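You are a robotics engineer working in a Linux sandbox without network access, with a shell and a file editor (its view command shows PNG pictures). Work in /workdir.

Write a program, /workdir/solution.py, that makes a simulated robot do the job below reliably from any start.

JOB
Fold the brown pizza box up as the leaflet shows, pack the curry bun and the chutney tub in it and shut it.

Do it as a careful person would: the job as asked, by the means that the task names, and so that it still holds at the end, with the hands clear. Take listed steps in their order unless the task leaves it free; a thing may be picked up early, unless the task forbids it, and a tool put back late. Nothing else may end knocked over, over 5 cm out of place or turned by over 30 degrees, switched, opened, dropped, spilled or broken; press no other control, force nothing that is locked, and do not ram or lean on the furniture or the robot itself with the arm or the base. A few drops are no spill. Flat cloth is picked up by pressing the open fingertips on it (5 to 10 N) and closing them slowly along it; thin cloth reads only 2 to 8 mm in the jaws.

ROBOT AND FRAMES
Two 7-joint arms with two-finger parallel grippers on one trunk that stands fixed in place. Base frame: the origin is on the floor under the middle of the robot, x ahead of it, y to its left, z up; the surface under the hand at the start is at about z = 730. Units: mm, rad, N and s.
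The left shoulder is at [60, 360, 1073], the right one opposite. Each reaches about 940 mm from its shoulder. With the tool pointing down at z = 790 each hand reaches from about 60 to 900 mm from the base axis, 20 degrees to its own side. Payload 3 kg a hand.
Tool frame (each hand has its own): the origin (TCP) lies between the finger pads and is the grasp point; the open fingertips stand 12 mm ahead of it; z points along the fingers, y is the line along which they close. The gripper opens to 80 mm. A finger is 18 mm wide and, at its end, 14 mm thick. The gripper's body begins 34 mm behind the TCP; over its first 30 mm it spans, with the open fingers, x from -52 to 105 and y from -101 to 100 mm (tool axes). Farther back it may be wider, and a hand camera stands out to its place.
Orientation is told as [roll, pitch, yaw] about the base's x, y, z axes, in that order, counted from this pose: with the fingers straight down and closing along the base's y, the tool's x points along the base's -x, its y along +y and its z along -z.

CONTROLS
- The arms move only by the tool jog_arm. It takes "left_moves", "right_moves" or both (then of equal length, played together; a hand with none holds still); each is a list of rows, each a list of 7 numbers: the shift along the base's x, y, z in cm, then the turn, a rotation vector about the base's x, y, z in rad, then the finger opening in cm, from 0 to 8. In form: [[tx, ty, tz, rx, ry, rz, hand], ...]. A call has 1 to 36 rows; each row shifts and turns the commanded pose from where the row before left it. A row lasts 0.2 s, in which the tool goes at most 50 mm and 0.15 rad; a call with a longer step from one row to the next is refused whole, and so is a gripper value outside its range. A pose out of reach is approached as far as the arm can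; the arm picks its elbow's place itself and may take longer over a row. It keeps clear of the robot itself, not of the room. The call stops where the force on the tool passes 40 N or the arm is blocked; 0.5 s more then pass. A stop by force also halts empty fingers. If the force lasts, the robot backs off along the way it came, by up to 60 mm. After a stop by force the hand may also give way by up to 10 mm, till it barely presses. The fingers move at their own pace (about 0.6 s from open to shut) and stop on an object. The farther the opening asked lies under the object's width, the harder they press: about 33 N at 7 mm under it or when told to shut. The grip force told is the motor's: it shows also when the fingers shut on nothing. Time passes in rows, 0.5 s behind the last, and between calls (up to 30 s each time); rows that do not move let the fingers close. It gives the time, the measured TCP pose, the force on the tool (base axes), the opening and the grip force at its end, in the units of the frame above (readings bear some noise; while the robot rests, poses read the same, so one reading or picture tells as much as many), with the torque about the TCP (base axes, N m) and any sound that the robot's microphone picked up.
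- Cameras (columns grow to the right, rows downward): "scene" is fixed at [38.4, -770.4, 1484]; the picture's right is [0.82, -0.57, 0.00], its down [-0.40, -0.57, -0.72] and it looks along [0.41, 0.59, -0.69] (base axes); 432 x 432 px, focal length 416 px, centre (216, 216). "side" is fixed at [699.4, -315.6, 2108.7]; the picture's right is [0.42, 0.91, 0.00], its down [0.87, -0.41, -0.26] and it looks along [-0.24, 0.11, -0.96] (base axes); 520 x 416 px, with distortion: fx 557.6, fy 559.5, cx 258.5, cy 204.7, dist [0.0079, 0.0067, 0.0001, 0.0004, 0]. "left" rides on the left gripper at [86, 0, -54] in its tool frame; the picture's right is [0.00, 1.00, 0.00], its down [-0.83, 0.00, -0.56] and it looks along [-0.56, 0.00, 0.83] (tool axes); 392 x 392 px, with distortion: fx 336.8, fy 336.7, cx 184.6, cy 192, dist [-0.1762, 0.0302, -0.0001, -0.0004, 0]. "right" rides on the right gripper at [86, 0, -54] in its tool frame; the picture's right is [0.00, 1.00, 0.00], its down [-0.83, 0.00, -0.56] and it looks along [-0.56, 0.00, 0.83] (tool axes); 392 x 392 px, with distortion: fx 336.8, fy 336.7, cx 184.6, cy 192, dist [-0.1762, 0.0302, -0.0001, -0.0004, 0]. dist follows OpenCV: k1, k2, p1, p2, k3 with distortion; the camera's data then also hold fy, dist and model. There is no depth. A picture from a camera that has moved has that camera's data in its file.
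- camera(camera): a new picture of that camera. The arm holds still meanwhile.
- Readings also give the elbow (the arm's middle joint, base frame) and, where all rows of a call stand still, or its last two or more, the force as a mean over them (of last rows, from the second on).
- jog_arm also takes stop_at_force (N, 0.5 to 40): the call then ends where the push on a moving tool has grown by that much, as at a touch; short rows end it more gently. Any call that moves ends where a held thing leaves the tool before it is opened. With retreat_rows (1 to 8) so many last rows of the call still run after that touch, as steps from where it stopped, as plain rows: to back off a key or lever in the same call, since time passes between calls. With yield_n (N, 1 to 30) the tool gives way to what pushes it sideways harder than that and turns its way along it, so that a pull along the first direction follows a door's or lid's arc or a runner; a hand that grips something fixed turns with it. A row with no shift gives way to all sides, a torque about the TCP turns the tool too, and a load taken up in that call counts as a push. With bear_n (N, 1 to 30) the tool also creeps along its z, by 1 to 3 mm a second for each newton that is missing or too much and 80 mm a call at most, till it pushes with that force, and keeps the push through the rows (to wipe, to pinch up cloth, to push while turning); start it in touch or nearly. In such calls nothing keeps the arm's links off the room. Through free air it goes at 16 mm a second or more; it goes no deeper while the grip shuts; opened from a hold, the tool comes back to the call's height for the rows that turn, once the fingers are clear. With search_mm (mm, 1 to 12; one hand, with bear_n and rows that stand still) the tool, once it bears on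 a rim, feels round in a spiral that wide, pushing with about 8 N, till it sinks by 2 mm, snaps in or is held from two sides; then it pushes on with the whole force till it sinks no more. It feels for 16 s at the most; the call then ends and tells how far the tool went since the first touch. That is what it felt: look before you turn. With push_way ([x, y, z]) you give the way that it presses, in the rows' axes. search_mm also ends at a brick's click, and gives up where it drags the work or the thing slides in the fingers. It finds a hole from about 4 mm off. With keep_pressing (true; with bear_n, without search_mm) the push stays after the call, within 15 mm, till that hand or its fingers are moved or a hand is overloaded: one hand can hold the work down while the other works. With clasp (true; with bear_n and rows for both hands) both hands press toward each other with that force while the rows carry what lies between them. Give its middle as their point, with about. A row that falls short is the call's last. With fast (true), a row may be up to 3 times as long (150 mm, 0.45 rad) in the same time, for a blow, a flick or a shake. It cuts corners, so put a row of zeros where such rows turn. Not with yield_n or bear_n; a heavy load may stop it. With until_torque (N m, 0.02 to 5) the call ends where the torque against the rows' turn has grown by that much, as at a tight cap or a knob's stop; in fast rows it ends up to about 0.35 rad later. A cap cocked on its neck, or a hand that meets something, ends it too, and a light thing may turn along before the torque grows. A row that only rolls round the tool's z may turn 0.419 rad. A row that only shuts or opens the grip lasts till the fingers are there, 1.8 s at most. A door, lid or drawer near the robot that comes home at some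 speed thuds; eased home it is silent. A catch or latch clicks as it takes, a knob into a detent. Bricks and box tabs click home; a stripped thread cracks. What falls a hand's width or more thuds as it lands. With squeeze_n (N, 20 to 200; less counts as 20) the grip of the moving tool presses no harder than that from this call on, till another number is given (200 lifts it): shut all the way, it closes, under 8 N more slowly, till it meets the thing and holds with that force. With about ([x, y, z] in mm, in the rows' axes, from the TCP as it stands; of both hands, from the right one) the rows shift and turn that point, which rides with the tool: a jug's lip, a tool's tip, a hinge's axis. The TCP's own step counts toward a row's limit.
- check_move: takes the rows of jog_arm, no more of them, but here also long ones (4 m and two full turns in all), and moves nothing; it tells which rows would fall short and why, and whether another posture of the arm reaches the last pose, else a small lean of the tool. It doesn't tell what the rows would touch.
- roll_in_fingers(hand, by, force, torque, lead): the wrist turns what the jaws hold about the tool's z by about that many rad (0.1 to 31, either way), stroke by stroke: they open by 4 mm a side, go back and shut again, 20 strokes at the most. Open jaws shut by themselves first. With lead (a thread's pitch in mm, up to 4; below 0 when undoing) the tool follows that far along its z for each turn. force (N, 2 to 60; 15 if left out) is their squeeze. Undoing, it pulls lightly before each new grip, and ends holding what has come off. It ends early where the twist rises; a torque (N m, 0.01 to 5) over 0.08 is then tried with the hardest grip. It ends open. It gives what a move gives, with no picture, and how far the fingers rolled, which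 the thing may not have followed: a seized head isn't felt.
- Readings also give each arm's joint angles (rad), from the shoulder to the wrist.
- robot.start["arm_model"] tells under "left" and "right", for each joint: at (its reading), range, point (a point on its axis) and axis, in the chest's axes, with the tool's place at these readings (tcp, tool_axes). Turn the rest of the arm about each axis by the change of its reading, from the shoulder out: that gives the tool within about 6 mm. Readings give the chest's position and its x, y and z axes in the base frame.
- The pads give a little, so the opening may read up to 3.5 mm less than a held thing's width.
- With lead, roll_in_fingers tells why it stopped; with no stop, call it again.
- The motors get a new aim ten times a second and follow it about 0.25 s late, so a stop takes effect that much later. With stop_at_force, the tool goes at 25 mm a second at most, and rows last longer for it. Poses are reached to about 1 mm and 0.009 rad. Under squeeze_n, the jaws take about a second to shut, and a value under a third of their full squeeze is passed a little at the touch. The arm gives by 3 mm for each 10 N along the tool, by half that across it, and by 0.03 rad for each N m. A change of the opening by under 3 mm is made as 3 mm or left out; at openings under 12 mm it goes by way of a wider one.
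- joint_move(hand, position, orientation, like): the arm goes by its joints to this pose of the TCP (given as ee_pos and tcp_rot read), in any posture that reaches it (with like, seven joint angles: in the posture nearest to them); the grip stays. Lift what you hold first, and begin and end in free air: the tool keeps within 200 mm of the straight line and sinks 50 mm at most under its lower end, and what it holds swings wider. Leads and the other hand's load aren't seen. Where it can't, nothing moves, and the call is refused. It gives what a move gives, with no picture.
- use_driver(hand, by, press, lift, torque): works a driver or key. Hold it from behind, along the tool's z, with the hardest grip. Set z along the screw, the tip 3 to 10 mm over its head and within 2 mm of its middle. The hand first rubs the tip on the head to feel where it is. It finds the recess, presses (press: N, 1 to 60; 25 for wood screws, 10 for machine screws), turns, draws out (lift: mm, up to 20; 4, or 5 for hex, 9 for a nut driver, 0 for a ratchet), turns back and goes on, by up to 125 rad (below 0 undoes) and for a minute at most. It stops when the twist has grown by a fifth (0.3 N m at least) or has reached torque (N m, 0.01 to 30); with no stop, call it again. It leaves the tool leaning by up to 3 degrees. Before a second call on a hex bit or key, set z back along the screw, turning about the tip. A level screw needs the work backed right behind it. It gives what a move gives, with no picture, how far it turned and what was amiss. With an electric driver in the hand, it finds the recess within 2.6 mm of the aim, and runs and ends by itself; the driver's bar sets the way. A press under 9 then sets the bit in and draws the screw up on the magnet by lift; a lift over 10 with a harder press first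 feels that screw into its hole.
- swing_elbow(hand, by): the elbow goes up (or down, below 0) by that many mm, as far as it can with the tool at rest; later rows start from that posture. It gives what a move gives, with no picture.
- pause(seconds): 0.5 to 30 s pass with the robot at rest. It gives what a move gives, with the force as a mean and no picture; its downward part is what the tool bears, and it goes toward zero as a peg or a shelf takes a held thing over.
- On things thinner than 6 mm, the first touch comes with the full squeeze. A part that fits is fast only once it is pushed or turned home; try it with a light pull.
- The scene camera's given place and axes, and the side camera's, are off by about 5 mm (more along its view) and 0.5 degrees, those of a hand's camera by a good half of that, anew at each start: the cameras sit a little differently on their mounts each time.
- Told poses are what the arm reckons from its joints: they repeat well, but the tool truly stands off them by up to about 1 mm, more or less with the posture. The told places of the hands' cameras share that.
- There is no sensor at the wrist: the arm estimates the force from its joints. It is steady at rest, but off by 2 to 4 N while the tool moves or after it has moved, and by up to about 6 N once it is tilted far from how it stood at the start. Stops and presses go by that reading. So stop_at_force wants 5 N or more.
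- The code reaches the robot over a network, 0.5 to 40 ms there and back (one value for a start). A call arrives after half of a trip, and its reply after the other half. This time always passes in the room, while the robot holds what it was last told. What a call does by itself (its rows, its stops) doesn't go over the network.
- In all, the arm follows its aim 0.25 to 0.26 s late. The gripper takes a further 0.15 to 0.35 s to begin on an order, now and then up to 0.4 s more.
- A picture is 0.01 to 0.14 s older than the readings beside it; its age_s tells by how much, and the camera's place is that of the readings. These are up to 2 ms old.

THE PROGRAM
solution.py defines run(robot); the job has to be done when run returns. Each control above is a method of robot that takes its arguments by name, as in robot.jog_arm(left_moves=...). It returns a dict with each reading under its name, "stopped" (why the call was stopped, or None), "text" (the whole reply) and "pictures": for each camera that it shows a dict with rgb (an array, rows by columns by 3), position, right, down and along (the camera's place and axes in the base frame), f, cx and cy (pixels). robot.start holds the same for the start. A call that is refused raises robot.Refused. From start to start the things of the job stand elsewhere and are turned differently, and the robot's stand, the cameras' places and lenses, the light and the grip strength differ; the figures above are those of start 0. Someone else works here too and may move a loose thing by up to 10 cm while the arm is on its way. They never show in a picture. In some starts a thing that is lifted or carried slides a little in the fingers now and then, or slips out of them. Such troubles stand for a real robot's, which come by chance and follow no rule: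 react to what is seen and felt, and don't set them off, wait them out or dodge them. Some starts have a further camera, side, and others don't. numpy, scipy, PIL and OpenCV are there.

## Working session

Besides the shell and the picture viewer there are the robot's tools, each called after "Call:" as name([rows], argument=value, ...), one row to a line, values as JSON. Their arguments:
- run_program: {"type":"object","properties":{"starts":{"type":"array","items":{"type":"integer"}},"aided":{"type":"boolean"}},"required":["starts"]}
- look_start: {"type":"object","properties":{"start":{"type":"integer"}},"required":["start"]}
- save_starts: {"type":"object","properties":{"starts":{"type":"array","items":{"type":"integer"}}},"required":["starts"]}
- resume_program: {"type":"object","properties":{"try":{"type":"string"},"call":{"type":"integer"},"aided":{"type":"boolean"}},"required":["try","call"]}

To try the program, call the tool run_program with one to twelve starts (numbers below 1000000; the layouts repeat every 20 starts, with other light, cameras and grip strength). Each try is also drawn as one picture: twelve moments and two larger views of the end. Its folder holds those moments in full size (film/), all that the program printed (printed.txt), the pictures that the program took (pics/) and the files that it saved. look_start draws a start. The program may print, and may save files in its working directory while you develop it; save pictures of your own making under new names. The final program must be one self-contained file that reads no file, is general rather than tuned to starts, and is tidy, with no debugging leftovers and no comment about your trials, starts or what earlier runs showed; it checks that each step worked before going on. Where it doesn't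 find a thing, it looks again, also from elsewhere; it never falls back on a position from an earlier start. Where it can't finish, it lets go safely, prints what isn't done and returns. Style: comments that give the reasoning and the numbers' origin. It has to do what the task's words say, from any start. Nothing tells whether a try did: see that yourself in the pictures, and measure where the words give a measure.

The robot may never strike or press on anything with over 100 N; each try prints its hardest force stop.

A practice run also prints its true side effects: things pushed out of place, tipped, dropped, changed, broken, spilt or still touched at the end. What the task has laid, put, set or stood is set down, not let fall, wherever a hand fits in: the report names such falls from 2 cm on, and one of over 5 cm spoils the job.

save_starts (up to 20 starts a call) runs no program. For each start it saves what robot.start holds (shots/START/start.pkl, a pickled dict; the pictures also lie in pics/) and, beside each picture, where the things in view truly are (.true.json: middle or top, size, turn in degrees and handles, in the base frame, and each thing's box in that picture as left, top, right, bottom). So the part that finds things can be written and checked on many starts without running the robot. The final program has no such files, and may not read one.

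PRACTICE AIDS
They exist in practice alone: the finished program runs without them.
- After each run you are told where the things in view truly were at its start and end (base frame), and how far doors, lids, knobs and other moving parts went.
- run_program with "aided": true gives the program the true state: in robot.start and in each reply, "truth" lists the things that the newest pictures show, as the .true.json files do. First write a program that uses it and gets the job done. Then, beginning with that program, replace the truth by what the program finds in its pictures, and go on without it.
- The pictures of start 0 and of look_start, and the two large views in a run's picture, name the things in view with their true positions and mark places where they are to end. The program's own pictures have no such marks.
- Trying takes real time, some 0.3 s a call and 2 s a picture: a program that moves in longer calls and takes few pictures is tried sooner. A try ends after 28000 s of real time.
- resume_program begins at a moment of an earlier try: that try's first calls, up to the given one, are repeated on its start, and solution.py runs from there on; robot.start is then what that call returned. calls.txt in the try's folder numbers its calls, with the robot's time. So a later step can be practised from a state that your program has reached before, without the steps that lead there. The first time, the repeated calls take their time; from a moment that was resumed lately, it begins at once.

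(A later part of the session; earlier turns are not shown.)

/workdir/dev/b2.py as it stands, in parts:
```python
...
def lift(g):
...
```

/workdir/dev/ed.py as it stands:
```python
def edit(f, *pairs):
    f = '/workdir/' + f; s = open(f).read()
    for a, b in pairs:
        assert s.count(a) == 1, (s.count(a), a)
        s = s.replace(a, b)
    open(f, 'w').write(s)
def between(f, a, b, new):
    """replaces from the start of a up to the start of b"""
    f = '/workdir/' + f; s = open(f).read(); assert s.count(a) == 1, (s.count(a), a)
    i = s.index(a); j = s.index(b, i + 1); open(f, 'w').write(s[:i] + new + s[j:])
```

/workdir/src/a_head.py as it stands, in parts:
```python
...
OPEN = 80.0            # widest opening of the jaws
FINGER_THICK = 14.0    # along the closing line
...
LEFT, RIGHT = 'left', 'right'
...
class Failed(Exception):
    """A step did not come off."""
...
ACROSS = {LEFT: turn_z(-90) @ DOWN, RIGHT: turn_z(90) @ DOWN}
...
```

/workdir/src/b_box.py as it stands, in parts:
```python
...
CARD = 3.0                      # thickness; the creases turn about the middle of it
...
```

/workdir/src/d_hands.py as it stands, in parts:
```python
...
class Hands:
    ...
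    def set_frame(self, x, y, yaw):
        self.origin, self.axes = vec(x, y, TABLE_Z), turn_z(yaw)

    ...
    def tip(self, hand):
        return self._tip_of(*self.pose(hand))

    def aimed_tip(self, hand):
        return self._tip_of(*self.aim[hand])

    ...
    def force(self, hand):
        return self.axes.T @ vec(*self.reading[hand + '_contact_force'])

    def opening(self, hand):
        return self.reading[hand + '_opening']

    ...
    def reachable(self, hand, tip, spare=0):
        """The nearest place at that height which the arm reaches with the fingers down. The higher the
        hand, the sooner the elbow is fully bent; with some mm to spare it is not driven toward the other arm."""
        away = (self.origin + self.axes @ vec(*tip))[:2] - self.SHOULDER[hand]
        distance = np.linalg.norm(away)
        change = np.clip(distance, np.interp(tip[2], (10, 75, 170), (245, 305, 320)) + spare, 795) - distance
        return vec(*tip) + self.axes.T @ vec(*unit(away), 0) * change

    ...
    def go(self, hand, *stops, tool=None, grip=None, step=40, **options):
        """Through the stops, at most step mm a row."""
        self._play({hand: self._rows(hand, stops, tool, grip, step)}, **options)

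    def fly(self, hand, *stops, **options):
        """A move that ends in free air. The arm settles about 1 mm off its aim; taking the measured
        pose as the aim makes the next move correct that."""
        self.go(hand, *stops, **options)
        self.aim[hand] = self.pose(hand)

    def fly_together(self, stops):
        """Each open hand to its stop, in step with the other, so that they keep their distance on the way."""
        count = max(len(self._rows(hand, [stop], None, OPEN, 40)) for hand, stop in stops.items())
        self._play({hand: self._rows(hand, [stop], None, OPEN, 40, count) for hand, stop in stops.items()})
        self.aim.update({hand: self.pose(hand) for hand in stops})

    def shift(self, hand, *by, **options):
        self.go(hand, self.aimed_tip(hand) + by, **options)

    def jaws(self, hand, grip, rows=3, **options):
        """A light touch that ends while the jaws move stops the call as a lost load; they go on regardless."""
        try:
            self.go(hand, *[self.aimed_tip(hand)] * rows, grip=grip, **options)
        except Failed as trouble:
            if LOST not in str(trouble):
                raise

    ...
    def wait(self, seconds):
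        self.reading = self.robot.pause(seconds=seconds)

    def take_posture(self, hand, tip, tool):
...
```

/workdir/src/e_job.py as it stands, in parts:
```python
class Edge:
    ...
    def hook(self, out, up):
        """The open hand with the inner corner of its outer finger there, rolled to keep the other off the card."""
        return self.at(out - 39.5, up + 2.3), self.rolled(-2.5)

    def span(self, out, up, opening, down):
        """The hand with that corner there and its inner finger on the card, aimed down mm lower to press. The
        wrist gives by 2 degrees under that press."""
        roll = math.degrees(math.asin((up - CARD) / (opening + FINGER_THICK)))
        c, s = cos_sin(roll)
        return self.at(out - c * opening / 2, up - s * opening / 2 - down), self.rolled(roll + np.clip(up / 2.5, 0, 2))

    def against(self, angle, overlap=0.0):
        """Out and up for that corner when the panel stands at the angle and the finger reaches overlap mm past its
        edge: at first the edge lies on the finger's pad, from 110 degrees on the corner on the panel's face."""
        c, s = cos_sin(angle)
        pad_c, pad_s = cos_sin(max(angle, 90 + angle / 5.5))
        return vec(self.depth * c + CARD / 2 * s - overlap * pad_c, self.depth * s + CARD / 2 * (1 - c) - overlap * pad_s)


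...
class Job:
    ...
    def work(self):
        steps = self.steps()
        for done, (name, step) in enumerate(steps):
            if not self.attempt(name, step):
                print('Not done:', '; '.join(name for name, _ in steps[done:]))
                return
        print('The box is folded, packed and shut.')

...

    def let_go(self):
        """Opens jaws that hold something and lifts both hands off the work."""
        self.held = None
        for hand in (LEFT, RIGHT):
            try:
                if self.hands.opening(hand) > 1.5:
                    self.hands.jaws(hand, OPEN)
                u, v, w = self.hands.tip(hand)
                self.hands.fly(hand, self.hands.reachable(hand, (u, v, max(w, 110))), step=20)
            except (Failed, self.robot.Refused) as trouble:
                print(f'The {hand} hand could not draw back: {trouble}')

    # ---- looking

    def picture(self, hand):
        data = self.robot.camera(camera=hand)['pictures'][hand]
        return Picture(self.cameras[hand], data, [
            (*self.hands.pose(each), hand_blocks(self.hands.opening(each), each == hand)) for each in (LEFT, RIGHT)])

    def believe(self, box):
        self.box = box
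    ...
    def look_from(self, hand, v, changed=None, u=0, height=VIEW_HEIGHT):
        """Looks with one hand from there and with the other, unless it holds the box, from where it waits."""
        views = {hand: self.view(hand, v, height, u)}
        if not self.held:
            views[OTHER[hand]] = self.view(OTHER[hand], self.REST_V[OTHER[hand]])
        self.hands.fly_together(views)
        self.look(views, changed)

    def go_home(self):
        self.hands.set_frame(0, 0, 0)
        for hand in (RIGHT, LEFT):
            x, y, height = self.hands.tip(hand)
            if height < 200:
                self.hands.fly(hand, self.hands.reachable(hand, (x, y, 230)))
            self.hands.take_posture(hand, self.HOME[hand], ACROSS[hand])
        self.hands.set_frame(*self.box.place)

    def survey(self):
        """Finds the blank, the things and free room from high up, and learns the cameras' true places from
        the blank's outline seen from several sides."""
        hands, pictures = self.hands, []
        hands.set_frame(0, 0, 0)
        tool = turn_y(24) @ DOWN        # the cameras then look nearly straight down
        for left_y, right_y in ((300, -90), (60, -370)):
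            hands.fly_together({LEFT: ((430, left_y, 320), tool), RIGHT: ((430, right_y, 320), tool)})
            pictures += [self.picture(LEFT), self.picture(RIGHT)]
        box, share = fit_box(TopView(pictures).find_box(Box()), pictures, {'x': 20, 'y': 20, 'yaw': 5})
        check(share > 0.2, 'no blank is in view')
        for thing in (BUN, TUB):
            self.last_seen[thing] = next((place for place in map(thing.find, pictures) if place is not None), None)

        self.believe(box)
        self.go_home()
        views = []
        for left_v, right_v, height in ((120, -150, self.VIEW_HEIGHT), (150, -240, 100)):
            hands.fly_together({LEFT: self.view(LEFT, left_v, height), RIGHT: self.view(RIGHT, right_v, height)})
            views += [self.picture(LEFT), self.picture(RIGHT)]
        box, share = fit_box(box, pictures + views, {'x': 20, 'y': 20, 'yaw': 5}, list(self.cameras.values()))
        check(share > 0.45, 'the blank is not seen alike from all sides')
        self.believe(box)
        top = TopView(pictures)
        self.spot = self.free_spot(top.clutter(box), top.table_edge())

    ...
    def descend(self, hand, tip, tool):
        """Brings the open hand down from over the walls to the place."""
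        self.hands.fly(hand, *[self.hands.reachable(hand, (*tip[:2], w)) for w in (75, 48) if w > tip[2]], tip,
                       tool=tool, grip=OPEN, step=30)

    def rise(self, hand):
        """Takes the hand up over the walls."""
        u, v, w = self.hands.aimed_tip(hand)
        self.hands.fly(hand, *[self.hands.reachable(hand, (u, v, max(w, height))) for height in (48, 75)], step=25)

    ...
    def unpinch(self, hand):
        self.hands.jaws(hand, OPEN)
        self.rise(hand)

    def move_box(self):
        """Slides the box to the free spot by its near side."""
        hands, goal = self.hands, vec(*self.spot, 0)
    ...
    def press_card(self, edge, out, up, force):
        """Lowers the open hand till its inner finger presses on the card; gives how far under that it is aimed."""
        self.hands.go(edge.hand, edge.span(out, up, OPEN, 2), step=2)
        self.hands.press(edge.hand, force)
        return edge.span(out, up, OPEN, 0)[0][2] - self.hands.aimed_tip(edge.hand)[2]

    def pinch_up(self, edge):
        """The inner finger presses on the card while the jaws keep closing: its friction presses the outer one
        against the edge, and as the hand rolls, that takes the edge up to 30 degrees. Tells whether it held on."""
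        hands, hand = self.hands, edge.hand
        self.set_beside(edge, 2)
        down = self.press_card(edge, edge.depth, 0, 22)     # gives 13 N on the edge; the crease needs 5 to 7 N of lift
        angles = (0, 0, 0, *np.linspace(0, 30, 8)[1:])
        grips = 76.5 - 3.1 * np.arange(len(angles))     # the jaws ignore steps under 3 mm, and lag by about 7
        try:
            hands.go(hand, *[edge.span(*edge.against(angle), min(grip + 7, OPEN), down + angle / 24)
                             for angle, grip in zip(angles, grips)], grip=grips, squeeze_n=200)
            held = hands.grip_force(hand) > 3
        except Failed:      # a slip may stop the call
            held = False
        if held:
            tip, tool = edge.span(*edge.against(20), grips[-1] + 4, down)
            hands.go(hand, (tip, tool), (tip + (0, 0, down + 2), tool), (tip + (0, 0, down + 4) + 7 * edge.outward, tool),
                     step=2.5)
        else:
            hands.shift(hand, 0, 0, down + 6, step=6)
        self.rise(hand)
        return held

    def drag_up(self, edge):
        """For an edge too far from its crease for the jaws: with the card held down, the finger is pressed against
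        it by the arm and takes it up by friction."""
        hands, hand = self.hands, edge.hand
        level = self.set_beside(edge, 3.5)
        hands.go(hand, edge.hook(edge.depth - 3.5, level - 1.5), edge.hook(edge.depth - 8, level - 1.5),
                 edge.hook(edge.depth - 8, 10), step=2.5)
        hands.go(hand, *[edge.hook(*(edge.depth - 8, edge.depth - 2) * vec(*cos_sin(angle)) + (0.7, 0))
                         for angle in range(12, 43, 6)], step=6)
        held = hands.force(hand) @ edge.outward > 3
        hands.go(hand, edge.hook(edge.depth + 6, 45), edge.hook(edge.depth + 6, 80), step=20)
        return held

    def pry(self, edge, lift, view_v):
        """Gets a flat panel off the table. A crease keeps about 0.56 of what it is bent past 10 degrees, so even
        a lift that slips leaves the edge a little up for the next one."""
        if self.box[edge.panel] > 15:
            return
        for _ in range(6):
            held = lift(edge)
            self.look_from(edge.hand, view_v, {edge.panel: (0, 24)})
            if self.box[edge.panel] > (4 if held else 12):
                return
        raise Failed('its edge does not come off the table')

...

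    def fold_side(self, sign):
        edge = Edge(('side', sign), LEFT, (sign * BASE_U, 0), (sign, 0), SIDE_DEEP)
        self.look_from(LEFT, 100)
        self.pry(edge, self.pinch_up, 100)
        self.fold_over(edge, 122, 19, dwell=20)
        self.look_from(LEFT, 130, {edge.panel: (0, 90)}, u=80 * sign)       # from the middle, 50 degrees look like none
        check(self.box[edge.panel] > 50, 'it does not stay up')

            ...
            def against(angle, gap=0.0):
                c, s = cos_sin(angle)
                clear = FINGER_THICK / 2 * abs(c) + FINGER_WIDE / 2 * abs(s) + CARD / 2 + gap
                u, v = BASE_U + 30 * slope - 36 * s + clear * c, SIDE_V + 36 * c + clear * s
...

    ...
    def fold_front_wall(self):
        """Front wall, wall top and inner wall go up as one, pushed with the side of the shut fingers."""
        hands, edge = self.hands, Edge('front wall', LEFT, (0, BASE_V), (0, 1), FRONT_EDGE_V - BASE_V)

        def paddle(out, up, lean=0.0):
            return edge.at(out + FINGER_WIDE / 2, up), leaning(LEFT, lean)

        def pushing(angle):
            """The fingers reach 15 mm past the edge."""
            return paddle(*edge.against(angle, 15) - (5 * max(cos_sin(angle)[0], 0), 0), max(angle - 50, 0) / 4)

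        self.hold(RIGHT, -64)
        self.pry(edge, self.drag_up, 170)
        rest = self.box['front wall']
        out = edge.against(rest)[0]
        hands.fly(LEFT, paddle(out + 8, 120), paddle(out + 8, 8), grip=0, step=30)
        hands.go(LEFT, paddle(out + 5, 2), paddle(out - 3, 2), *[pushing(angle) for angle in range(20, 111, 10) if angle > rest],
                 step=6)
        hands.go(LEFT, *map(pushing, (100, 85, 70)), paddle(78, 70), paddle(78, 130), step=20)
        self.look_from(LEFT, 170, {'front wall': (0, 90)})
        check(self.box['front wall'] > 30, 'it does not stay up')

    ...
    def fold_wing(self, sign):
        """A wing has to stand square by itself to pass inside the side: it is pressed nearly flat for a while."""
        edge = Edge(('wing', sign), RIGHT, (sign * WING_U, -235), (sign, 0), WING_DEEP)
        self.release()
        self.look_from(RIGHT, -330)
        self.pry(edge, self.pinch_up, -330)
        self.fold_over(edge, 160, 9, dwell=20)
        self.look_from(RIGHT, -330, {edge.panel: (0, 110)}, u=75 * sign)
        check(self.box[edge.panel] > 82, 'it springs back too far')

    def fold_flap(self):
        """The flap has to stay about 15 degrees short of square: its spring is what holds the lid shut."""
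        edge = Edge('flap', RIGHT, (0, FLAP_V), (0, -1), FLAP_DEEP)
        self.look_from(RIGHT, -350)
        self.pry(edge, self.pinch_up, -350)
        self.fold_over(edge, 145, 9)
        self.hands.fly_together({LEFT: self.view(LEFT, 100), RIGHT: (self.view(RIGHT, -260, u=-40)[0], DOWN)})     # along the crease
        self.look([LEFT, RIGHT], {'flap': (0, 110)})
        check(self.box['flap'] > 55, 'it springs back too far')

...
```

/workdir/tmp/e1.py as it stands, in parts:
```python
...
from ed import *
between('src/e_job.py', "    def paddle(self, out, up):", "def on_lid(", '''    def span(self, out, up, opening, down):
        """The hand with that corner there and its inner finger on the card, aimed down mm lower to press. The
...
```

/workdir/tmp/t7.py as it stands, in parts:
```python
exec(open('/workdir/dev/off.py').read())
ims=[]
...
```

Call:
run_program(starts=[3,10,18,13], aided=true)

```text
start 3: the program ran to its end; ended at 133 s after 70 calls; force stops 0; side effects: none; picture: runs/080_start3/film.png
truly, at the start (base frame, mm): brown pizza box middle [376.0, -83.0, 731.0], turned 171.0 degrees; curry bun middle [407.0, 176.0, 757.0], turned 140.0 degrees; brown pizza box inside top [376.0, -85.0, 733.0], turned 171.0 degrees; chutney tub middle [478.0, 260.0, 757.0], turned 140.0 degrees; pizza box leaflet middle [676.0, -199.0, 863.0], turned -96.0 degrees; serving board middle [433.0, 206.0, 736.0], turned 140.0 degrees; brown pizza box left back ear middle [465.0, -211.0, 731.0], turned to 0.0 degrees (shut 90.0, open 0.0); brown pizza box left side middle [483.0, -100.0, 731.0], turned to -0.0 degrees (shut 90.0, open 0.0); brown pizza box left lid wing middle [438.0, -320.0, 731.0], turned to 0.0 degrees (shut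 90.0, open 0.0); brown pizza box inner wall middle [401.0, 78.0, 731.0], turned to 0.0 degrees (shut 90.0, open 0.0); brown pizza box wall top middle [398.0, 54.0, 731.0], turned to -0.0 degrees (shut 90.0, open 0.0); hand mill leaflet middle [927.0, -370.0, 863.0], turned -90.0 degrees; brown pizza box front wall middle [394.0, 29.0, 732.0], turned to -0.0 degrees (shut 90.0, open 0.0); brown pizza box back wall middle [358.0, -195.0, 731.0], turned to 0.0 degrees (shut 90.0, open 0.0); brown pizza box left front ear middle [501.0, 14.0, 732.0], turned to -0.0 degrees (shut 90.0, open 0.0); brown pizza box right front ear middle [287.0, 48.0, 732.0], turned to -0.0 degrees (shut 90.0, open 0.0)
truly, at the end (base frame, mm): brown pizza box middle [463.0, -96.0, 731.0], turned 174.0 degrees; curry bun middle [445.0, 167.0, 757.0], turned 155.0 degrees; brown pizza box inside top [462.0, -97.0, 733.0], turned 174.0 degrees; chutney tub middle [492.0, 266.0, 757.0], turned 155.0 degrees; brown pizza box right front ear middle [369.0, 31.0, 736.0], turned to 0.0 degrees (shut 90.0, open 0.0); brown pizza box lid flap middle [426.0, -419.0, 731.0], turned to 0.0 degrees (shut 90.0, open 0.0); brown pizza box lid middle [438.0, -316.0, 731.0], turned to -0.0 degrees (shut 90.0, open 0.0); brown pizza box right lid wing middle [340.0, -308.0, 732.0], turned to 0.1 degrees (shut 90.0, open 0.0); brown pizza box wall top middle [478.0, 42.0, 732.0], turned to -0.0 degrees (shut 90.0, open 0.0); brown pizza box front wall middle [475.0, 17.0, 732.0], turned to 0.0 degrees (shut 90.0, open 0.0); brown pizza box inner wall middle [481.0, 66.0, 732.0], turned to -0.0 degrees (shut 90.0, open 0.0); brown pizza box right side middle [355.0, -84.0, 736.0], turned to 11.9 degrees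 (shut 90.0, open 0.0); brown pizza box left lid wing middle [535.0, -330.0, 732.0], turned to 0.0 degrees (shut 90.0, open 0.0); serving board middle [462.0, 202.0, 736.0], turned 155.0 degrees; brown pizza box back wall middle [450.0, -208.0, 731.0], turned to 0.0 degrees (shut 90.0, open 0.0); brown pizza box right back ear middle [343.0, -196.0, 736.0], turned to 0.1 degrees (shut 90.0, open 0.0)
truly, parts that move: brown pizza box left back ear turns from 90 (shut) to 0 (open) degrees: 0 at the start, 0 to 0.4 on the way, 0.4 at the end; brown pizza box left side turns from 90 (shut) to 0 (open) degrees: -0 at the start, -0 to 0.4 on the way, 0.3 at the end; brown pizza box left lid wing turns from 90 (shut) to 0 (open) degrees: 0 at the start, 0 to 0 on the way, 0 at the end; brown pizza box inner wall turns from 90 (shut) to 0 (open) degrees: 0 at the start, -0.1 to 0 on the way, -0 at the end; brown pizza box wall top turns from 90 (shut) to 0 (open) degrees: -0 at the start, -0.1 to -0 on the way, -0 at the end; brown pizza box front wall turns from 90 (shut) to 0 (open) degrees: -0 at the start, -0 to 0.1 on the way, 0 at the end; brown pizza box back wall turns from 90 (shut) to 0 (open) degrees: 0 at the start, 0 to 0.2 on the way, 0 at the end; brown pizza box left front ear turns from 90 (shut) to 0 (open) degrees: -0 at the start, -0 to 0.2 on the way, 0.2 at the end
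Could not fold the near side up: the box is not seen where it was
Could not fold the near side up: the box is not seen where it was
Not done: fold the near side up; move the blank to free room; fold the far side up; study; near wing; flap; far wing

start 10: the program ran to its end; ended at 93 s after 72 calls; force stops 2, the hardest at 40 N; side effects: none; picture: runs/080_start10/film.png
truly, at the start (base frame, mm): brown pizza box middle [353.0, -227.0, 731.0], turned -177.0 degrees; curry bun middle [443.0, 68.0, 757.0], turned -122.0 degrees; brown pizza box inside top [353.0, -229.0, 733.0], turned -177.0 degrees; chutney tub middle [349.0, 126.0, 756.0], turned -122.0 degrees; brown pizza box left lid wing middle [464.0, -445.0, 731.0], turned to 0.0 degrees (shut 90.0, open 0.0); brown pizza box left back ear middle [467.0, -333.0, 731.0], turned to 0.0 degrees (shut 90.0, open 0.0); serving board middle [409.0, 89.0, 736.0], turned -122.0 degrees; pizza box leaflet middle [675.0, -271.0, 863.0], turned -92.0 degrees; brown pizza box lid middle [365.0, -448.0, 731.0], turned to 0.0 degrees (shut 90.0, open 0.0); brown pizza box back wall middle [359.0, -340.0, 731.0], turned to -0.0 degrees (shut 90.0, open 0.0); brown pizza box left side middle [461.0, -221.0, 731.0], turned to 0.0 degrees (shut 90.0, open 0.0); brown pizza box lid flap middle [371.0, -551.0, 731.0], turned to 0.0 degrees (shut 90.0, open 0.0); brown pizza box right lid wing middle [267.0, -456.0, 731.0], turned to 0.0 degrees (shut 90.0, open 0.0); brown pizza box left front ear middle [454.0, -106.0, 731.0], turned to -0.0 degrees (shut 90.0, open 0.0); brown pizza box right back ear middle [251.0, -346.0, 731.0], turned to 0.0 degrees (shut 90.0, open 0.0); brown pizza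 box inner wall middle [344.0, -65.0, 731.0], turned to 0.0 degrees (shut 90.0, open 0.0)
truly, at the end (base frame, mm): brown pizza box middle [408.0, -233.0, 732.0], turned -180.0 degrees; curry bun middle [443.0, 68.0, 757.0], turned -122.0 degrees; brown pizza box inside top [408.0, -235.0, 733.0], turned -180.0 degrees; chutney tub middle [349.0, 126.0, 756.0], turned -122.0 degrees; brown pizza box right side middle [301.0, -233.0, 738.0], turned to 17.5 degrees (shut 90.0, open 0.0); brown pizza box right back ear middle [302.0, -346.0, 738.0], turned to 0.3 degrees (shut 90.0, open 0.0); brown pizza box right front ear middle [301.0, -118.0, 738.0], turned to 0.2 degrees (shut 90.0, open 0.0); brown pizza box back wall middle [409.0, -346.0, 732.0], turned to -0.0 degrees (shut 90.0, open 0.0); brown pizza box front wall middle [408.0, -120.0, 732.0], turned to 0.3 degrees (shut 90.0, open 0.0); brown pizza box left lid wing middle [508.0, -457.0, 732.0], turned to 0.1 degrees (shut 90.0, open 0.0); brown pizza box left back ear middle [517.0, -345.0, 732.0], turned to 0.3 degrees (shut 90.0, open 0.0); brown pizza box lid middle [409.0, -454.0, 731.0], turned to 0.0 degrees (shut 90.0, open 0.0); brown pizza box wall top middle [408.0, -95.0, 732.0], turned to -0.0 degrees (shut 90.0, open 0.0); brown pizza box inner wall middle [408.0, -70.0, 732.0], turned to -0.0 degrees (shut 90.0, open 0.0); pizza box leaflet middle [675.0, -271.0, 863.0], turned -92.0 degrees; brown pizza box right lid wing middle [310.0, -457.0, 732.0], turned to 0.2 degrees (shut 90.0, open 0.0)
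truly, parts that move: brown pizza box left lid wing turns from 90 (shut) to 0 (open) degrees: 0 at the start, 0 to 0.1 on the way, 0.1 at the end; brown pizza box left back ear turns from 90 (shut) to 0 (open) degrees: 0 at the start, 0 to 0.3 on the way, 0.3 at the end; brown pizza box lid turns from 90 (shut) to 0 (open) degrees: 0 at the start, -0.1 to 0 on the way, 0 at the end; brown pizza box back wall turns from 90 (shut) to 0 (open) degrees: -0 at the start, -0 to 0.1 on the way, -0 at the end; brown pizza box left side turns from 90 (shut) to 0 (open) degrees: 0 at the start, 0 to 0.5 on the way, 0.5 at the end; brown pizza box lid flap turns from 90 (shut) to 0 (open) degrees: 0 at the start, 0 to 0 on the way, 0 at the end; brown pizza box right lid wing turns from 90 (shut) to 0 (open) degrees: 0 at the start, 0 to 0.2 on the way, 0.2 at the end; brown pizza box left front ear turns from 90 (shut) to 0 (open) degrees: -0 at the start, -0 to 0.3 on the way, 0.3 at the end
Could not fold the near side up: stopped in row 13 (left hand): the force on the tool passed its limit at 40 N (the readings are from after the stop); the commanded pose is now the measured one
Could not fold the near side up: left hand out of reach, approached as far as the arm can: row 1 (row 1: the arm would meet the other arm; short by 20.0 mm and 0.0 rad)
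Not done: fold the near side up; move the blank to free room; fold the far side up; study; near wing; flap; far wing

start 18: the program ran to its end; ended at 109 s after 79 calls; force stops 3, the hardest at 40 N; side effects: none; picture: runs/080_start18/film.png
truly, at the start (base frame, mm): brown pizza box middle [423.0, 32.0, 732.0], turned -178.0 degrees; curry bun middle [452.0, 289.0, 757.0], turned 120.0 degrees; brown pizza box inside top [423.0, 31.0, 733.0], turned -178.0 degrees; chutney tub middle [547.0, 345.0, 757.0], turned 120.0 degrees; pizza box leaflet middle [665.0, -155.0, 863.0], turned -92.0 degrees; brown pizza box left back ear middle [535.0, -76.0, 731.0], turned to 0.0 degrees (shut 90.0, open 0.0); serving board middle [487.0, 310.0, 736.0], turned 120.0 degrees; brown pizza box left side middle [531.0, 37.0, 731.0], turned to 0.0 degrees (shut 90.0, open 0.0); brown pizza box left lid wing middle [530.0, -188.0, 731.0], turned to 0.0 degrees (shut 90.0, open 0.0); brown pizza box back wall middle [427.0, -81.0, 731.0], turned to 0.0 degrees (shut 90.0, open 0.0); brown pizza box inner wall middle [417.0, 195.0, 731.0], turned to -0.0 degrees (shut 90.0, open 0.0); brown pizza box left front ear middle [526.0, 152.0, 732.0], turned to -0.0 degrees (shut 90.0, open 0.0); brown pizza box wall top middle [418.0, 171.0, 732.0], turned to -0.0 degrees (shut 90.0, open 0.0); brown pizza box lid middle [432.0, -189.0, 731.0], turned to 0.0 degrees (shut 90.0, open 0.0); brown pizza box front wall middle [419.0, 146.0, 732.0], turned to 0.0 degrees (shut 90.0, open 0.0); teal t-shirt middle [472.0, 690.0, 752.0], its own corners (two of the hem, then the upper outer ends) [[421.0, 667.0, 733.0], [476.0, 696.0, 732.0], [504.0, 628.0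, 731.0], [428.0, 805.0, 731.0]], the middle of its top edge [517.0, 725.0, 732.0], 22% lying open
truly, at the end (base frame, mm): brown pizza box middle [471.0, 28.0, 731.0], turned -179.0 degrees; curry bun middle [474.0, 286.0, 757.0], turned 128.0 degrees; brown pizza box inside top [471.0, 26.0, 733.0], turned -179.0 degrees; chutney tub middle [560.0, 353.0, 757.0], turned 129.0 degrees; brown pizza box right side middle [363.0, 27.0, 738.0], turned to 16.9 degrees (shut 90.0, open 0.0); brown pizza box right back ear middle [365.0, -86.0, 738.0], turned to 0.2 degrees (shut 90.0, open 0.0); brown pizza box right front ear middle [362.0, 142.0, 738.0], turned to 0.0 degrees (shut 90.0, open 0.0); brown pizza box lid flap middle [475.0, -297.0, 732.0], turned to 0.0 degrees (shut 90.0, open 0.0); brown pizza box front wall middle [469.0, 141.0, 732.0], turned to 0.0 degrees (shut 90.0, open 0.0); brown pizza box back wall middle [472.0, -85.0, 732.0], turned to 0.1 degrees (shut 90.0, open 0.0); brown pizza box lid middle [474.0, -193.0, 732.0], turned to -0.1 degrees (shut 90.0, open 0.0); brown pizza box wall top middle [469.0, 166.0, 732.0], turned to -0.0 degrees (shut 90.0, open 0.0); brown pizza box right lid wing middle [375.0, -197.0, 732.0], turned to 0.1 degrees (shut 90.0, open 0.0); brown pizza box left lid wing middle [572.0, -195.0, 732.0], turned to 0.0 degrees (shut 90.0, open 0.0); brown pizza box inner wall middle [468.0, 191.0, 731.0], turned to -0.0 degrees (shut 90.0, open 0.0); brown pizza box left side middle [579.0, 30.0, 732.0], turned to 0.4 degrees (shut 90.0, open 0.0)
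truly, parts that move: brown pizza box left back ear turns from 90 (shut) to 0 (open) degrees: 0 at the start, 0 to 0.3 on the way, 0.3 at the end; brown pizza box left side turns from 90 (shut) to 0 (open) degrees: 0 at the start, 0 to 0.4 on the way, 0.4 at the end; brown pizza box left lid wing turns from 90 (shut) to 0 (open) degrees: 0 at the start, 0 to 0 on the way, 0 at the end; brown pizza box back wall turns from 90 (shut) to 0 (open) degrees: 0 at the start, -0.2 to 0.1 on the way, 0.1 at the end; brown pizza box inner wall turns from 90 (shut) to 0 (open) degrees: -0 at the start, -0.1 to -0 on the way, -0 at the end; brown pizza box left front ear turns from 90 (shut) to 0 (open) degrees: -0 at the start, -0 to 0.2 on the way, 0.2 at the end; brown pizza box wall top turns from 90 (shut) to 0 (open) degrees: -0 at the start, -0.1 to -0 on the way, -0 at the end; brown pizza box lid turns from 90 (shut) to 0 (open) degrees: 0 at the start, -0.1 to 0.2 on the way, -0.1 at the end
Could not fold the near side up: stopped in row 6 (left hand): the force on the tool passed its limit at 40 N (the readings are from after the stop); the commanded pose is now the measured one
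Could not fold the near side up: stopped in row 5 (left hand): the force on the tool passed its limit at 40 N (the readings are from after the stop); the commanded pose is now the measured one
Not done: fold the near side up; move the blank to free room; fold the far side up; study; near wing; flap; far wing

start 13: the program ran to its end; ended at 96 s after 59 calls; force stops 3, the hardest at 40 N; side effects: bun box is still touched; picture: runs/080_start13/film.png
truly, at the start (base frame, mm): brown pizza box middle [510.0, -41.0, 731.0], turned 143.0 degrees; curry bun middle [637.0, 252.0, 757.0], turned -70.0 degrees; brown pizza box inside top [509.0, -42.0, 733.0], turned 143.0 degrees; chutney tub middle [533.0, 215.0, 756.0], turned -70.0 degrees; brown pizza box left side middle [596.0, -106.0, 731.0], turned to 0.0 degrees (shut 90.0, open 0.0); brown pizza box left back ear middle [527.0, -196.0, 731.0], turned to 0.0 degrees (shut 90.0, open 0.0); pizza box leaflet middle [807.0, -156.0, 863.0], turned -87.0 degrees; brown pizza box left front ear middle [666.0, -15.0, 731.0], turned to -0.0 degrees (shut 90.0, open 0.0); brown pizza box back wall middle [441.0, -131.0, 731.0], turned to -0.0 degrees (shut 90.0, open 0.0); serving board middle [599.0, 238.0, 736.0], turned -70.0 degrees; brown pizza box front wall middle [579.0, 49.0, 731.0], turned to -0.0 degrees (shut 90.0, open 0.0); brown pizza box wall top middle [594.0, 69.0, 731.0], turned to -0.0 degrees (shut 90.0, open 0.0); brown pizza box right side middle [424.0, 25.0, 731.0], turned to 0.0 degrees (shut 90.0, open 0.0); brown pizza box inner wall middle [609.0, 88.0, 731.0], turned to 0.0 degrees (shut 90.0, open 0.0); brown pizza box left lid wing middle [452.0, -279.0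, 731.0], turned to 0.0 degrees (shut 90.0, open 0.0); brown pizza box right back ear middle [356.0, -65.0, 731.0], turned to 0.0 degrees (shut 90.0, open 0.0)
truly, at the end (base frame, mm): brown pizza box middle [568.0, -89.0, 731.0], turned 145.0 degrees; curry bun middle [637.0, 252.0, 757.0], turned -70.0 degrees; brown pizza box inside top [567.0, -90.0, 733.0], turned 145.0 degrees; chutney tub middle [533.0, 215.0, 756.0], turned -70.0 degrees; brown pizza box right side middle [481.0, -28.0, 740.0], turned to 24.1 degrees (shut 90.0, open 0.0); brown pizza box right front ear middle [547.0, 67.0, 740.0], turned to 0.0 degrees (shut 90.0, open 0.0); brown pizza box right back ear middle [417.0, -121.0, 740.0], turned to 0.0 degrees (shut 90.0, open 0.0); brown pizza box front wall middle [633.0, 5.0, 732.0], turned to 0.6 degrees (shut 90.0, open 0.0); brown pizza box back wall middle [504.0, -182.0, 731.0], turned to 0.0 degrees (shut 90.0, open 0.0); brown pizza box wall top middle [647.0, 25.0, 732.0], turned to -0.0 degrees (shut 90.0, open 0.0); brown pizza box lid flap middle [383.0, -355.0, 731.0], turned to 0.0 degrees (shut 90.0, open 0.0); brown pizza box inner wall middle [661.0, 45.0, 732.0], turned to -0.0 degrees (shut 90.0, open 0.0); brown pizza box lid middle [442.0, -270.0, 731.0], turned to -0.0 degrees (shut 90.0, open 0.0); brown pizza box left side middle [657.0, -150.0, 732.0], turned to 0.5 degrees (shut 90.0, open 0.0); brown pizza box right lid wing middle [360.0, -217.0, 732.0], turned to 0.1 degrees (shut 90.0, open 0.0); brown pizza box left lid wing middle [522.0, -329.0, 732.0], turned to 0.1 degrees (shut 90.0, open 0.0)
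truly, parts that move: brown pizza box left side turns from 90 (shut) to 0 (open) degrees: 0 at the start, 0 to 0.6 on the way, 0.5 at the end; brown pizza box left back ear turns from 90 (shut) to 0 (open) degrees: 0 at the start, 0 to 0.7 on the way, 0.7 at the end; brown pizza box left front ear turns from 90 (shut) to 0 (open) degrees: -0 at the start, -0 to 0.7 on the way, 0.7 at the end; brown pizza box back wall turns from 90 (shut) to 0 (open) degrees: -0 at the start, -0 to 0.3 on the way, 0 at the end; brown pizza box front wall turns from 90 (shut) to 0 (open) degrees: -0 at the start, -0 to 0.8 on the way, 0.6 at the end; brown pizza box wall top turns from 90 (shut) to 0 (open) degrees: -0 at the start, -0 to -0 on the way, -0 at the end; brown pizza box right side turns from 90 (shut) to 0 (open) degrees: 0 at the start, 0 to 45.9 on the way, 24.1 at the end; brown pizza box inner wall turns from 90 (shut) to 0 (open) degrees: 0 at the start, 0 to 0 on the way, -0 at the end
Could not fold the near side up: stopped in row 3 (left hand): the force on the tool passed its limit at 40 N (the readings are from after the stop); the commanded pose is now the measured one
Could not fold the near side up: stopped in row 7 (left hand): the force on the tool passed its limit at 40 N (the readings are from after the stop); the commanded pose is now the measured one
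The left hand could not draw back: stopped in row 1 (left hand): the force on the tool passed its limit at 40 N (the readings are from after the stop); the commanded pose is now the measured one
Not done: fold the near side up; move the blank to free room; fold the far side up; study; near wing; flap; far wing
```

```bash
cd /workdir && ./lg 080_start3 . 190 | sed -n 12,70p; echo; ./lg 080_start18 'fold_over|press|descend|pinch_up|fit|!!' 190 | sed -n 3,60p
```

```text
    fit 0.98 0.3s err(-0.2 -1.3 0.1)
[18] descend L(-97.3 -0.3 9.6) F(-0 2 -0)
[19] set_beside L(-96.7 -0.5 2.6) F(-1 2 6)
[20] set_beside L(-88.9 -0.2 4.2) F(-2 0 2)
[21] press_card L(-89.2 -0.9 2.1) F(-2 2 6)
[22] press L(-89.3 -0.9 1.9) F(-3 5 22)
[23] pinch_up L(-97.4 -1.5 13.2) F(-7 1 15) g52.8/12.9N Rs=28
[24] pinch_up L(-108.4 0.4 15.7) F(-3 -0 0) Rs=9
[25] rise L(-108.8 0.3 76.0) F(-2 2 -0)
[26] look_from L(-0.5 99.6 169.9) F(-3 -1 -1) R(79.6 -293.2 170.1) F(1 1 -1)
    fit 0.98 0.4s err(0.5 -1.1 0.1) Rs 10/9
[29] descend L(-93.6 0.1 9.9) F(-2 2 -0)
[30] press_card L(-93.8 -0.2 2.5) F(-6 0 6)
[31] press L(-93.6 -0.5 2.0) F(-7 5 18)
[32] fold_over L(-65.6 -2.0 18.4) F(-11 2 26) g30.4/19.0N Rs=46 box<417 -89 731 -8/0> bun<425 171 757 147/0> tub<485 263 757 147/0>
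[33] wait L(-63.8 -2.4 18.8) F(-8 1 25) g30.4/19.6N
[34] fold_over L(-89.5 -2.1 2.4) F(2 0 13) g77.7/2.4N Rs=3 box<420 -89 732 -8/0> bun<428 170 757 148/0>
[35] fold_over L(-91.9 -0.1 8.5) F(-2 1 -2) Rs=13 box<418 -88 732 -9/0>
[36] rise L(-92.0 -0.2 75.9) F(-3 -2 -0)
[37] look_from L(-80.0 129.6 169.3) F(-2 -2 0) R(79.2 -293.6 169.4) F(1 -1 -0) board<449 203 736 148/0>
    fit 0.27 0.9s err(-41.7 -2.7 0.1) Rs 10/13
!! fold the near side up Failed('the box is not seen where it was')
[40] let_go L(-80.3 130.0 169.4) F(-3 -2 -1)
[41] let_go L(-80.3 130.0 169.4) F(-3 -2 -1)
[42] let_go R(79.2 -293.7 169.5) F(1 -1 -0)
[43] let_go R(79.2 -293.7 169.5) F(1 -1 -0)
[44] go_home R(408.9 -386.9 229.6) F(2 -1 -2)
[45] take_posture R(479.8 -399.5 199.2) F(0 -1 0)
[46] go_home L(317.6 57.5 230.8) F(-3 1 -1)
[47] take_posture L(470.8 59.8 200.2) F(-4 -1 -0)
[48] find_again L(-0.8 150.2 239.5) F(-1 0 -0) R(61.9 -209.8 239.9) F(2 -2 -2)
    fit 0.96 0.2s err(0.1 -0.7 0.5)
[51] look_from L(-0.0 100.2 170.5) F(-2 -0 0) R(35.7 -296.5 171.0) F(1 -2 0)
    fit 1.00 0.2s err(0.5 -1.6 0.5)
[54] descend L(-93.4 -0.7 12.9) F(-5 0 -2)
[55] press_card L(-92.8 0.5 4.3) F(-5 1 9)
[56] press L(-92.4 0.4 3.8) F(-6 4 15)
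[57] press L(-92.3 0.2 3.6) F(-7 5 18)
[58] press L(-92.1 0.1 3.4) F(-7 6 21)
[59] fold_over L(-64.1 -1.5 15.3) F(-10 0 17) Rs=18 box<460 -95 731 -6/0> bun<442 168 757 154/0> tub<491 266 757 154/0>
[60] wait L(-62.8 -1.5 15.3) F(-7 -1 16)
[61] fold_over L(-87.7 -2.7 3.8) F(2 -2 16) g77.2/1.6N Rs=2 box<465 -97 732 -5/0> bun<445 167 757 155/0>
[62] fold_over L(-91.0 0.4 9.2) F(-1 2 0) Rs=12 box<463 -96 731 -6/0>
[63] rise L(-91.5 1.1 75.2) F(-2 -1 -0)
[64] look_from L(-79.7 129.8 169.7) F(-3 -0 0) R(35.2 -299.5 169.9) F(1 0 -1) board<462 202 736 155/0>
    fit 0.23 0.8s err(-45.2 1.6 -2.5) Rs 15/12
!! fold the near side up Failed('the box is not seen where it was')
[67] let_go L(-79.7 129.8 169.7) F(-3 -0 0)
[68] let_go L(-79.7 129.8 169.7) F(-3 -0 0)
[69] let_go R(35.2 -299.5 169.9) F(1 0 -0)
[70] let_go R(35.2 -299.5 169.9) F(1 0 -0)
real time 244 s

[18] descend L(-98.5 0.6 8.6) F(0 0 -1)
[21] press_card L(-89.7 -0.6 1.8) F(-1 2 7)
[22] press L(-89.7 -0.6 1.7) F(-2 5 19)
[23] press L(-89.7 -0.6 1.7) F(-2 6 22)
[24] pinch_up L(-96.4 -1.1 13.1) F(-2 4 18) g54.5/13.7N Rs=28
[25] pinch_up L(-107.9 -0.7 15.0) F(1 -1 0) Rs=9
    fit 0.98 0.4s err(1.1 0.2 -0.2) Rs 10/9
[30] descend L(-94.6 -0.3 10.7) F(0 1 -0)
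[31] press_card L(-93.6 0.0 2.3) F(-1 0 6)
[32] press L(-93.5 -0.1 1.9) F(-1 3 17)
[33] press L(-93.5 -0.1 1.8) F(-1 3 20)
[34] fold_over L(-89.8 -1.1 8.9) F(0 1 0) box<437 32 731 3/0> bun<456 288 757 122/0> tub<549 346 757 122/0> STOP stopped in row 6 (left hand): the force on the tool passed its limit at 40 N 
!! fold the near side up Failed('stopped in row 6 (left hand): the force on the tool passed its limit at 40 N (the readings are from after the stop); the commanded pose is now the measured o
    fit 0.94 0.3s err(1.5 0.7 -0.4)
    fit 0.98 0.3s err(1.5 -0.7 -0.4)
[49] descend L(-97.7 -0.1 9.7) F(0 0 0)
[52] press_card L(-89.1 -0.6 1.7) F(1 -1 4)
[53] press L(-89.1 -0.7 1.6) F(-1 2 20)
[54] pinch_up L(-89.3 -0.5 2.2) F(1 0 0) box<445 31 731 2/0> STOP stopped in row 2 (left hand): the force on the tool passed its limit at 40 N (the readings are from after the 
[55] pinch_up L(-89.5 -0.6 15.7) F(1 0 0) box<457 30 732 1/0> bun<468 287 757 126/0> tub<556 351 757 126/0>
    fit 0.98 0.5s err(1.8 -0.6 0.4) Rs 11/10
[60] descend L(-98.0 -0.8 10.4) F(1 1 0)
[63] press_card L(-88.5 -0.1 1.7) F(2 0 6)
[64] press L(-88.5 -0.1 1.5) F(1 3 20)
[65] pinch_up L(-95.4 -0.6 12.9) F(-1 5 18) g53.4/12.0N Rs=38
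[66] pinch_up L(-108.3 -0.1 14.7) F(1 -0 -1) Rs=16 box<461 29 732 1/0> bun<470 287 757 127/0> tub<558 351 757 127/0>
    fit 0.99 0.5s err(1.2 0.2 0.2) Rs 19/16
[71] descend L(-93.6 -0.4 14.2) F(1 -0 0)
[72] press_card L(-92.4 -0.0 5.3) F(-1 1 6)
[73] press L(-92.2 -0.2 4.6) F(-2 2 15)
[74] press L(-92.0 -0.2 4.3) F(-3 3 19)
[75] fold_over L(-90.5 -0.6 6.7) F(-2 -1 2) g61.2/1.1N box<469 28 731 1/0> bun<473 286 757 128/0> tub<560 353 757 128/0> STOP stopped in row 5 (left hand): the force on the tool passed its l
!! fold the near side up Failed('stopped in row 5 (left hand): the force on the tool passed its limit at 40 N (the readings are from after the stop); the commanded pose is now the measured o
```

```bash
cd /workdir && ./lg 080_start10 . 170 | sed -n '/!!/,$p' | cut -c1-200 | head -40; echo; ./lg 080_start13 . 200 | tail -12
```

```text
!! fold the near side up Failed('stopped in row 13 (left hand): the force on the tool passed its limit at 40 N (the readings are from after the stop); the commanded pose 
[62] let_go L(-76.9 -4.6 22.8) F(-3 -1 15) box<408 -234 731 0/0>
[63] let_go L(-76.2 -4.4 110.6) F(2 -1 2)
[64] let_go R(-0.8 -299.8 170.9) F(-1 -0 -3)
[65] let_go R(-0.8 -299.8 170.9) F(-1 -0 -3)
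[66] go_home R(370.0 -529.3 229.5) F(-0 -0 -2)
[67] take_posture R(479.8 -399.6 199.5) F(0 -0 -2)
[68] go_home L(283.9 -236.4 130.2) F(1 -2 2) SHORT row 1 (row 1: the arm would meet the other arm; short by 20.0 mm and 0.0 rad)
[69] let_go L(283.8 -236.6 130.3) F(1 -2 2)
[70] let_go L(283.9 -236.6 130.2) F(1 -2 2)
[71] let_go R(479.8 -399.7 200.0) F(1 -1 -2)
[72] let_go R(479.8 -399.7 200.0) F(1 -0 -2)
real time 160 s

    fit 0.94 0.3s err(-1.2 0.3 0.4)
[51] descend L(-92.5 0.7 17.1) F(-1 1 -1)
[52] press_card L(-91.3 0.2 6.6) F(-3 0 6)
[53] press L(-91.1 -0.3 5.8) F(-5 1 15)
[54] press L(-90.9 -0.3 5.5) F(-6 1 18)
[55] press L(-90.8 -0.4 5.5) F(-7 1 18)
[56] fold_over L(-83.3 -1.1 13.9) F(-0 -0 0) box<567 -87 731 -36/0> STOP stopped in row 7 (left hand): the force on the tool passed its limit at 40 N (the readings are from after the 
!! fold the near side up Failed('stopped in row 7 (left hand): the force on the tool passed its limit at 40 N (the readings are from after the stop); the commanded pose is now the measured one')
[57] let_go L(-82.0 -0.7 14.7) F(-1 -0 3) box<569 -89 731 -35/0> STOP stopped in row 1 (left hand): the force on the tool passed its limit at 40 N (the readings are from after the 
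[58] let_go R(21.2 -277.5 169.7) F(0 1 0)
[59] let_go R(21.2 -277.5 169.7) F(0 1 0)
real time 172 s
```

View /workdir/runs/080_start10/film.png

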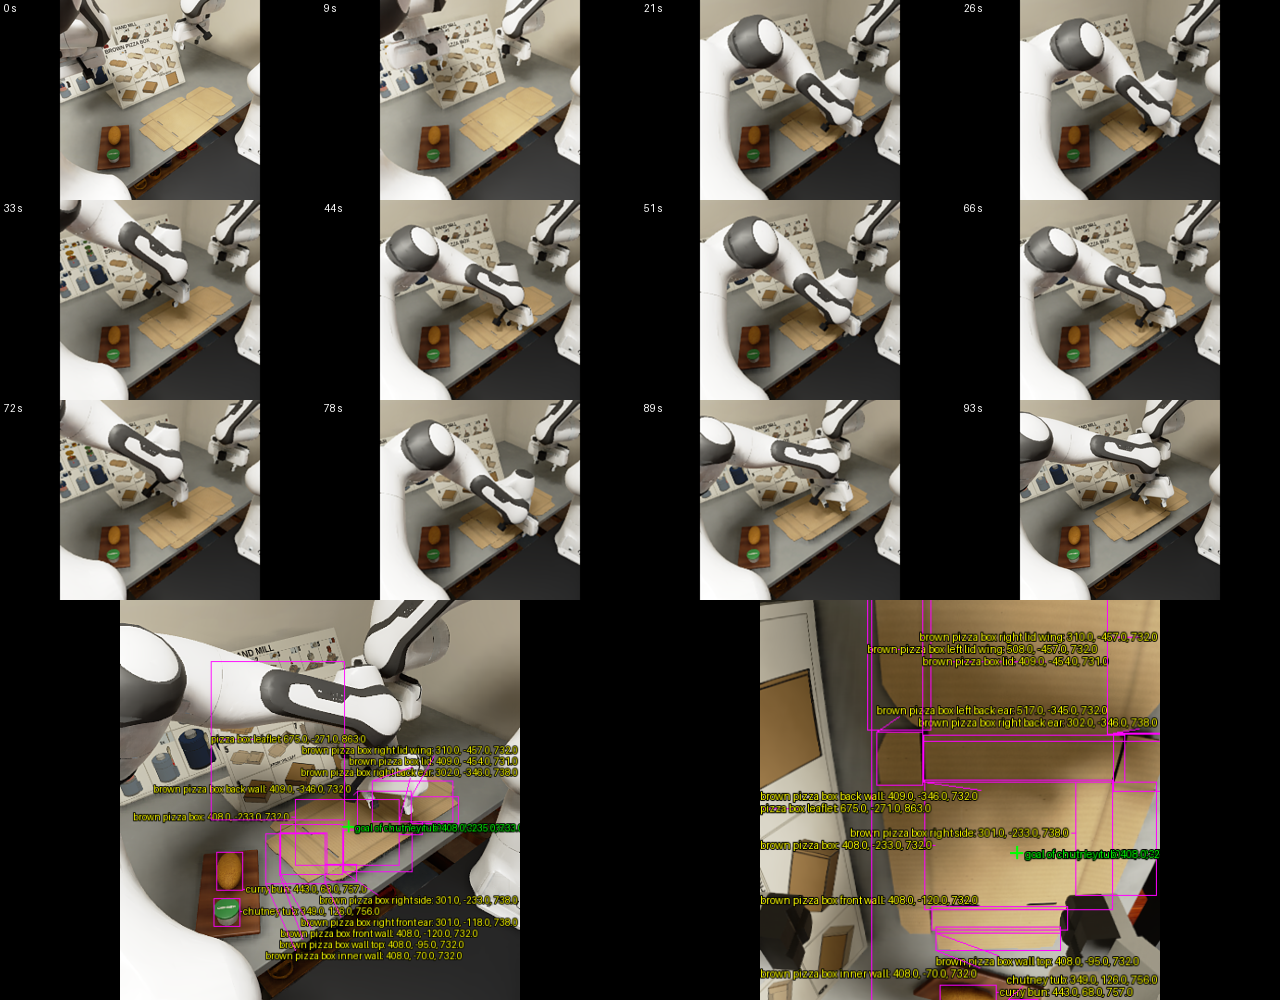

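```bash
cd /workdir && cat > tmp/e2.py <<'EOF'
import sys; sys.path.insert(0, '/workdir/dev')
from ed import *
f = 'src/e_job.py'
between(f, "    def go_home(", "    def survey(", '''    def go_home(self):
        hands = self.hands
        hands.set_frame(0, 0, 0)
        hands.fly_together({hand: hands.reachable(hand, (*hands.tip(hand)[:2], 200)) for hand in self.HOME})
        hands.fly_together(self.HOME)
        for hand, place in self.HOME.items():
            hands.take_posture(hand, place, ACROSS[hand])
        hands.set_frame(*self.box.place)

''')
edit(f, ("takes the edge up to 30 degrees", "takes the edge up to 42 degrees"),
("angles = (0, 0, 0, *np.linspace(0, 30, 8)[1:])", "angles = (0, 0, 0, 4.3, 8.6, 13, 18, 23, 29, 35, 42)"),
("edge.span(*edge.against(20), grips[-1] + 4, down)", "edge.span(*edge.against(26), grips[-1] + 4, down)"))
between(f, "    def pry(", "    def fold_side(", '''    def pry(self, edge, lift, view_v, least):
        """Gets a flat panel to stay off the table by the least angle. A crease keeps about 0.56 of what it is bent
        past 10 degrees, so even a lift that slips leaves the edge a little up for the next one."""
        for _ in range(8):
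            if self.box[edge.panel] >= least:
                return
            lift(edge)
            self.look_from(edge.hand, view_v, {edge.panel: (0, 28)})
        raise Failed('its edge does not come off the table')

    def fold_over(self, edge, top, overlap, dwell=0):
        """The inner finger stays pressed on the card, while the closing jaws and the rolling hand take the outer one
        round the crease to the angle top. The edge sticks to the pad up to 80 degrees; only then can the finger
        slide down to the given overlap, which keeps the gripper's body off the card."""
        hands, hand, rest = self.hands, edge.hand, self.box[edge.panel]
        angles = np.linspace(rest, top, 60)
        overlaps = np.interp(angles, (80, 115), (min(edge.against(rest)[1] - 1, overlap), overlap))
        eased = np.clip((angles - rest) / 25, 0, 1)
        way = np.array([edge.against(*each) for each in zip(angles, overlaps)]) - np.outer(2 + 1.5 * eased, (1, 0))
        out, up = way[0]
        self.descend(hand, *edge.hook(out + 8, up + 7))
        hands.go(hand, edge.span(out + 8, up + 1, OPEN, -1), edge.span(out, up + 1, OPEN, -1), step=2.5)
        down = self.press_card(edge, out, up, 16)
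        # The inner finger slides 5 mm at first, which keeps the outer one hard on the edge.
        spots = out - math.sqrt((OPEN + FINGER_THICK) ** 2 - (up - CARD) ** 2) + 5 * eased
        widths = np.hypot(way[:, 0] - spots, way[:, 1] - CARD) - FINGER_THICK
        openings = np.linspace(OPEN, widths[-1], int((OPEN - widths[-1]) / 3.1) + 1)
        stops = [edge.span(*(np.interp(-opening, -widths, column) for column in way.T), opening, down) for opening in openings]
        hands.go(hand, *stops, grip=np.maximum(openings - 6.2, openings[-1] - 3.1), squeeze_n=200)
        if dwell:
            hands.wait(dwell)
        back = [index for index in range(len(stops) - 2, -1, -1) if np.interp(-openings[index], -widths, angles) > top / 2 - 5]
        hands.go(hand, *[stops[index] for index in back], grip=openings[back] + 6.2)
        hands.shift(hand, 0, 0, down + 3, step=6)
        hands.go(hand, hands.aimed_tip(hand) + 4 * edge.outward + (0, 0, 25), grip=OPEN, step=8)
        self.rise(hand)

''')
edit(f, ("self.pry(edge, self.pinch_up, 100)", "self.pry(edge, self.pinch_up, 100, 13)"),
("self.fold_over(edge, 122, 19, dwell=20)", "self.fold_over(edge, 122, 22, dwell=20)"),
("self.pry(edge, self.drag_up, 170)", "self.pry(edge, self.drag_up, 170, 5)"),
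("self.pry(edge, self.pinch_up, -330)", "self.pry(edge, self.pinch_up, -330, 11)"),
("self.pry(edge, self.pinch_up, -350)", "self.pry(edge, self.pinch_up, -350, 11)"),
("""        self.rise(hand)
        return held

    def drag_up""", """        self.rise(hand)

    def drag_up"""),
(" Tells whether it held on.", ""),
("""        held = hands.force(hand) @ edge.outward > 3
""", ""), ("""edge.hook(edge.depth + 6, 80), step=20)
        return held
""", """edge.hook(edge.depth + 6, 80), step=20)
"""))
between(f, "    def let_go(", "    # ---- looking", '''    def let_go(self):
        """Opens jaws that hold something and lifts both hands off the work."""
        hands, self.held = self.hands, None
        for hand in (LEFT, RIGHT):
            for _ in range(self.TRIES):
                try:
                    if hands.force(hand)[2] > 6:        # fingers that open under a press jar the arm
                        hands.shift(hand, 0, 0, hands.force(hand)[2] / 2.5, step=3)
                    if 1.5 < hands.opening(hand) < OPEN - 3:
                        hands.jaws(hand, OPEN)
                    u, v, w = hands.tip(hand)
                    hands.fly(hand, hands.reachable(hand, (u, v, max(w, 110))), step=20)
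                    break
                except (Failed, self.robot.Refused) as trouble:
                    print(f'The {hand} hand could not draw back: {trouble}')

''')
EOF
python3 tmp/e2.py && ./mk tries=2 extra=tmp/study.py
```

```text
(no output)
```

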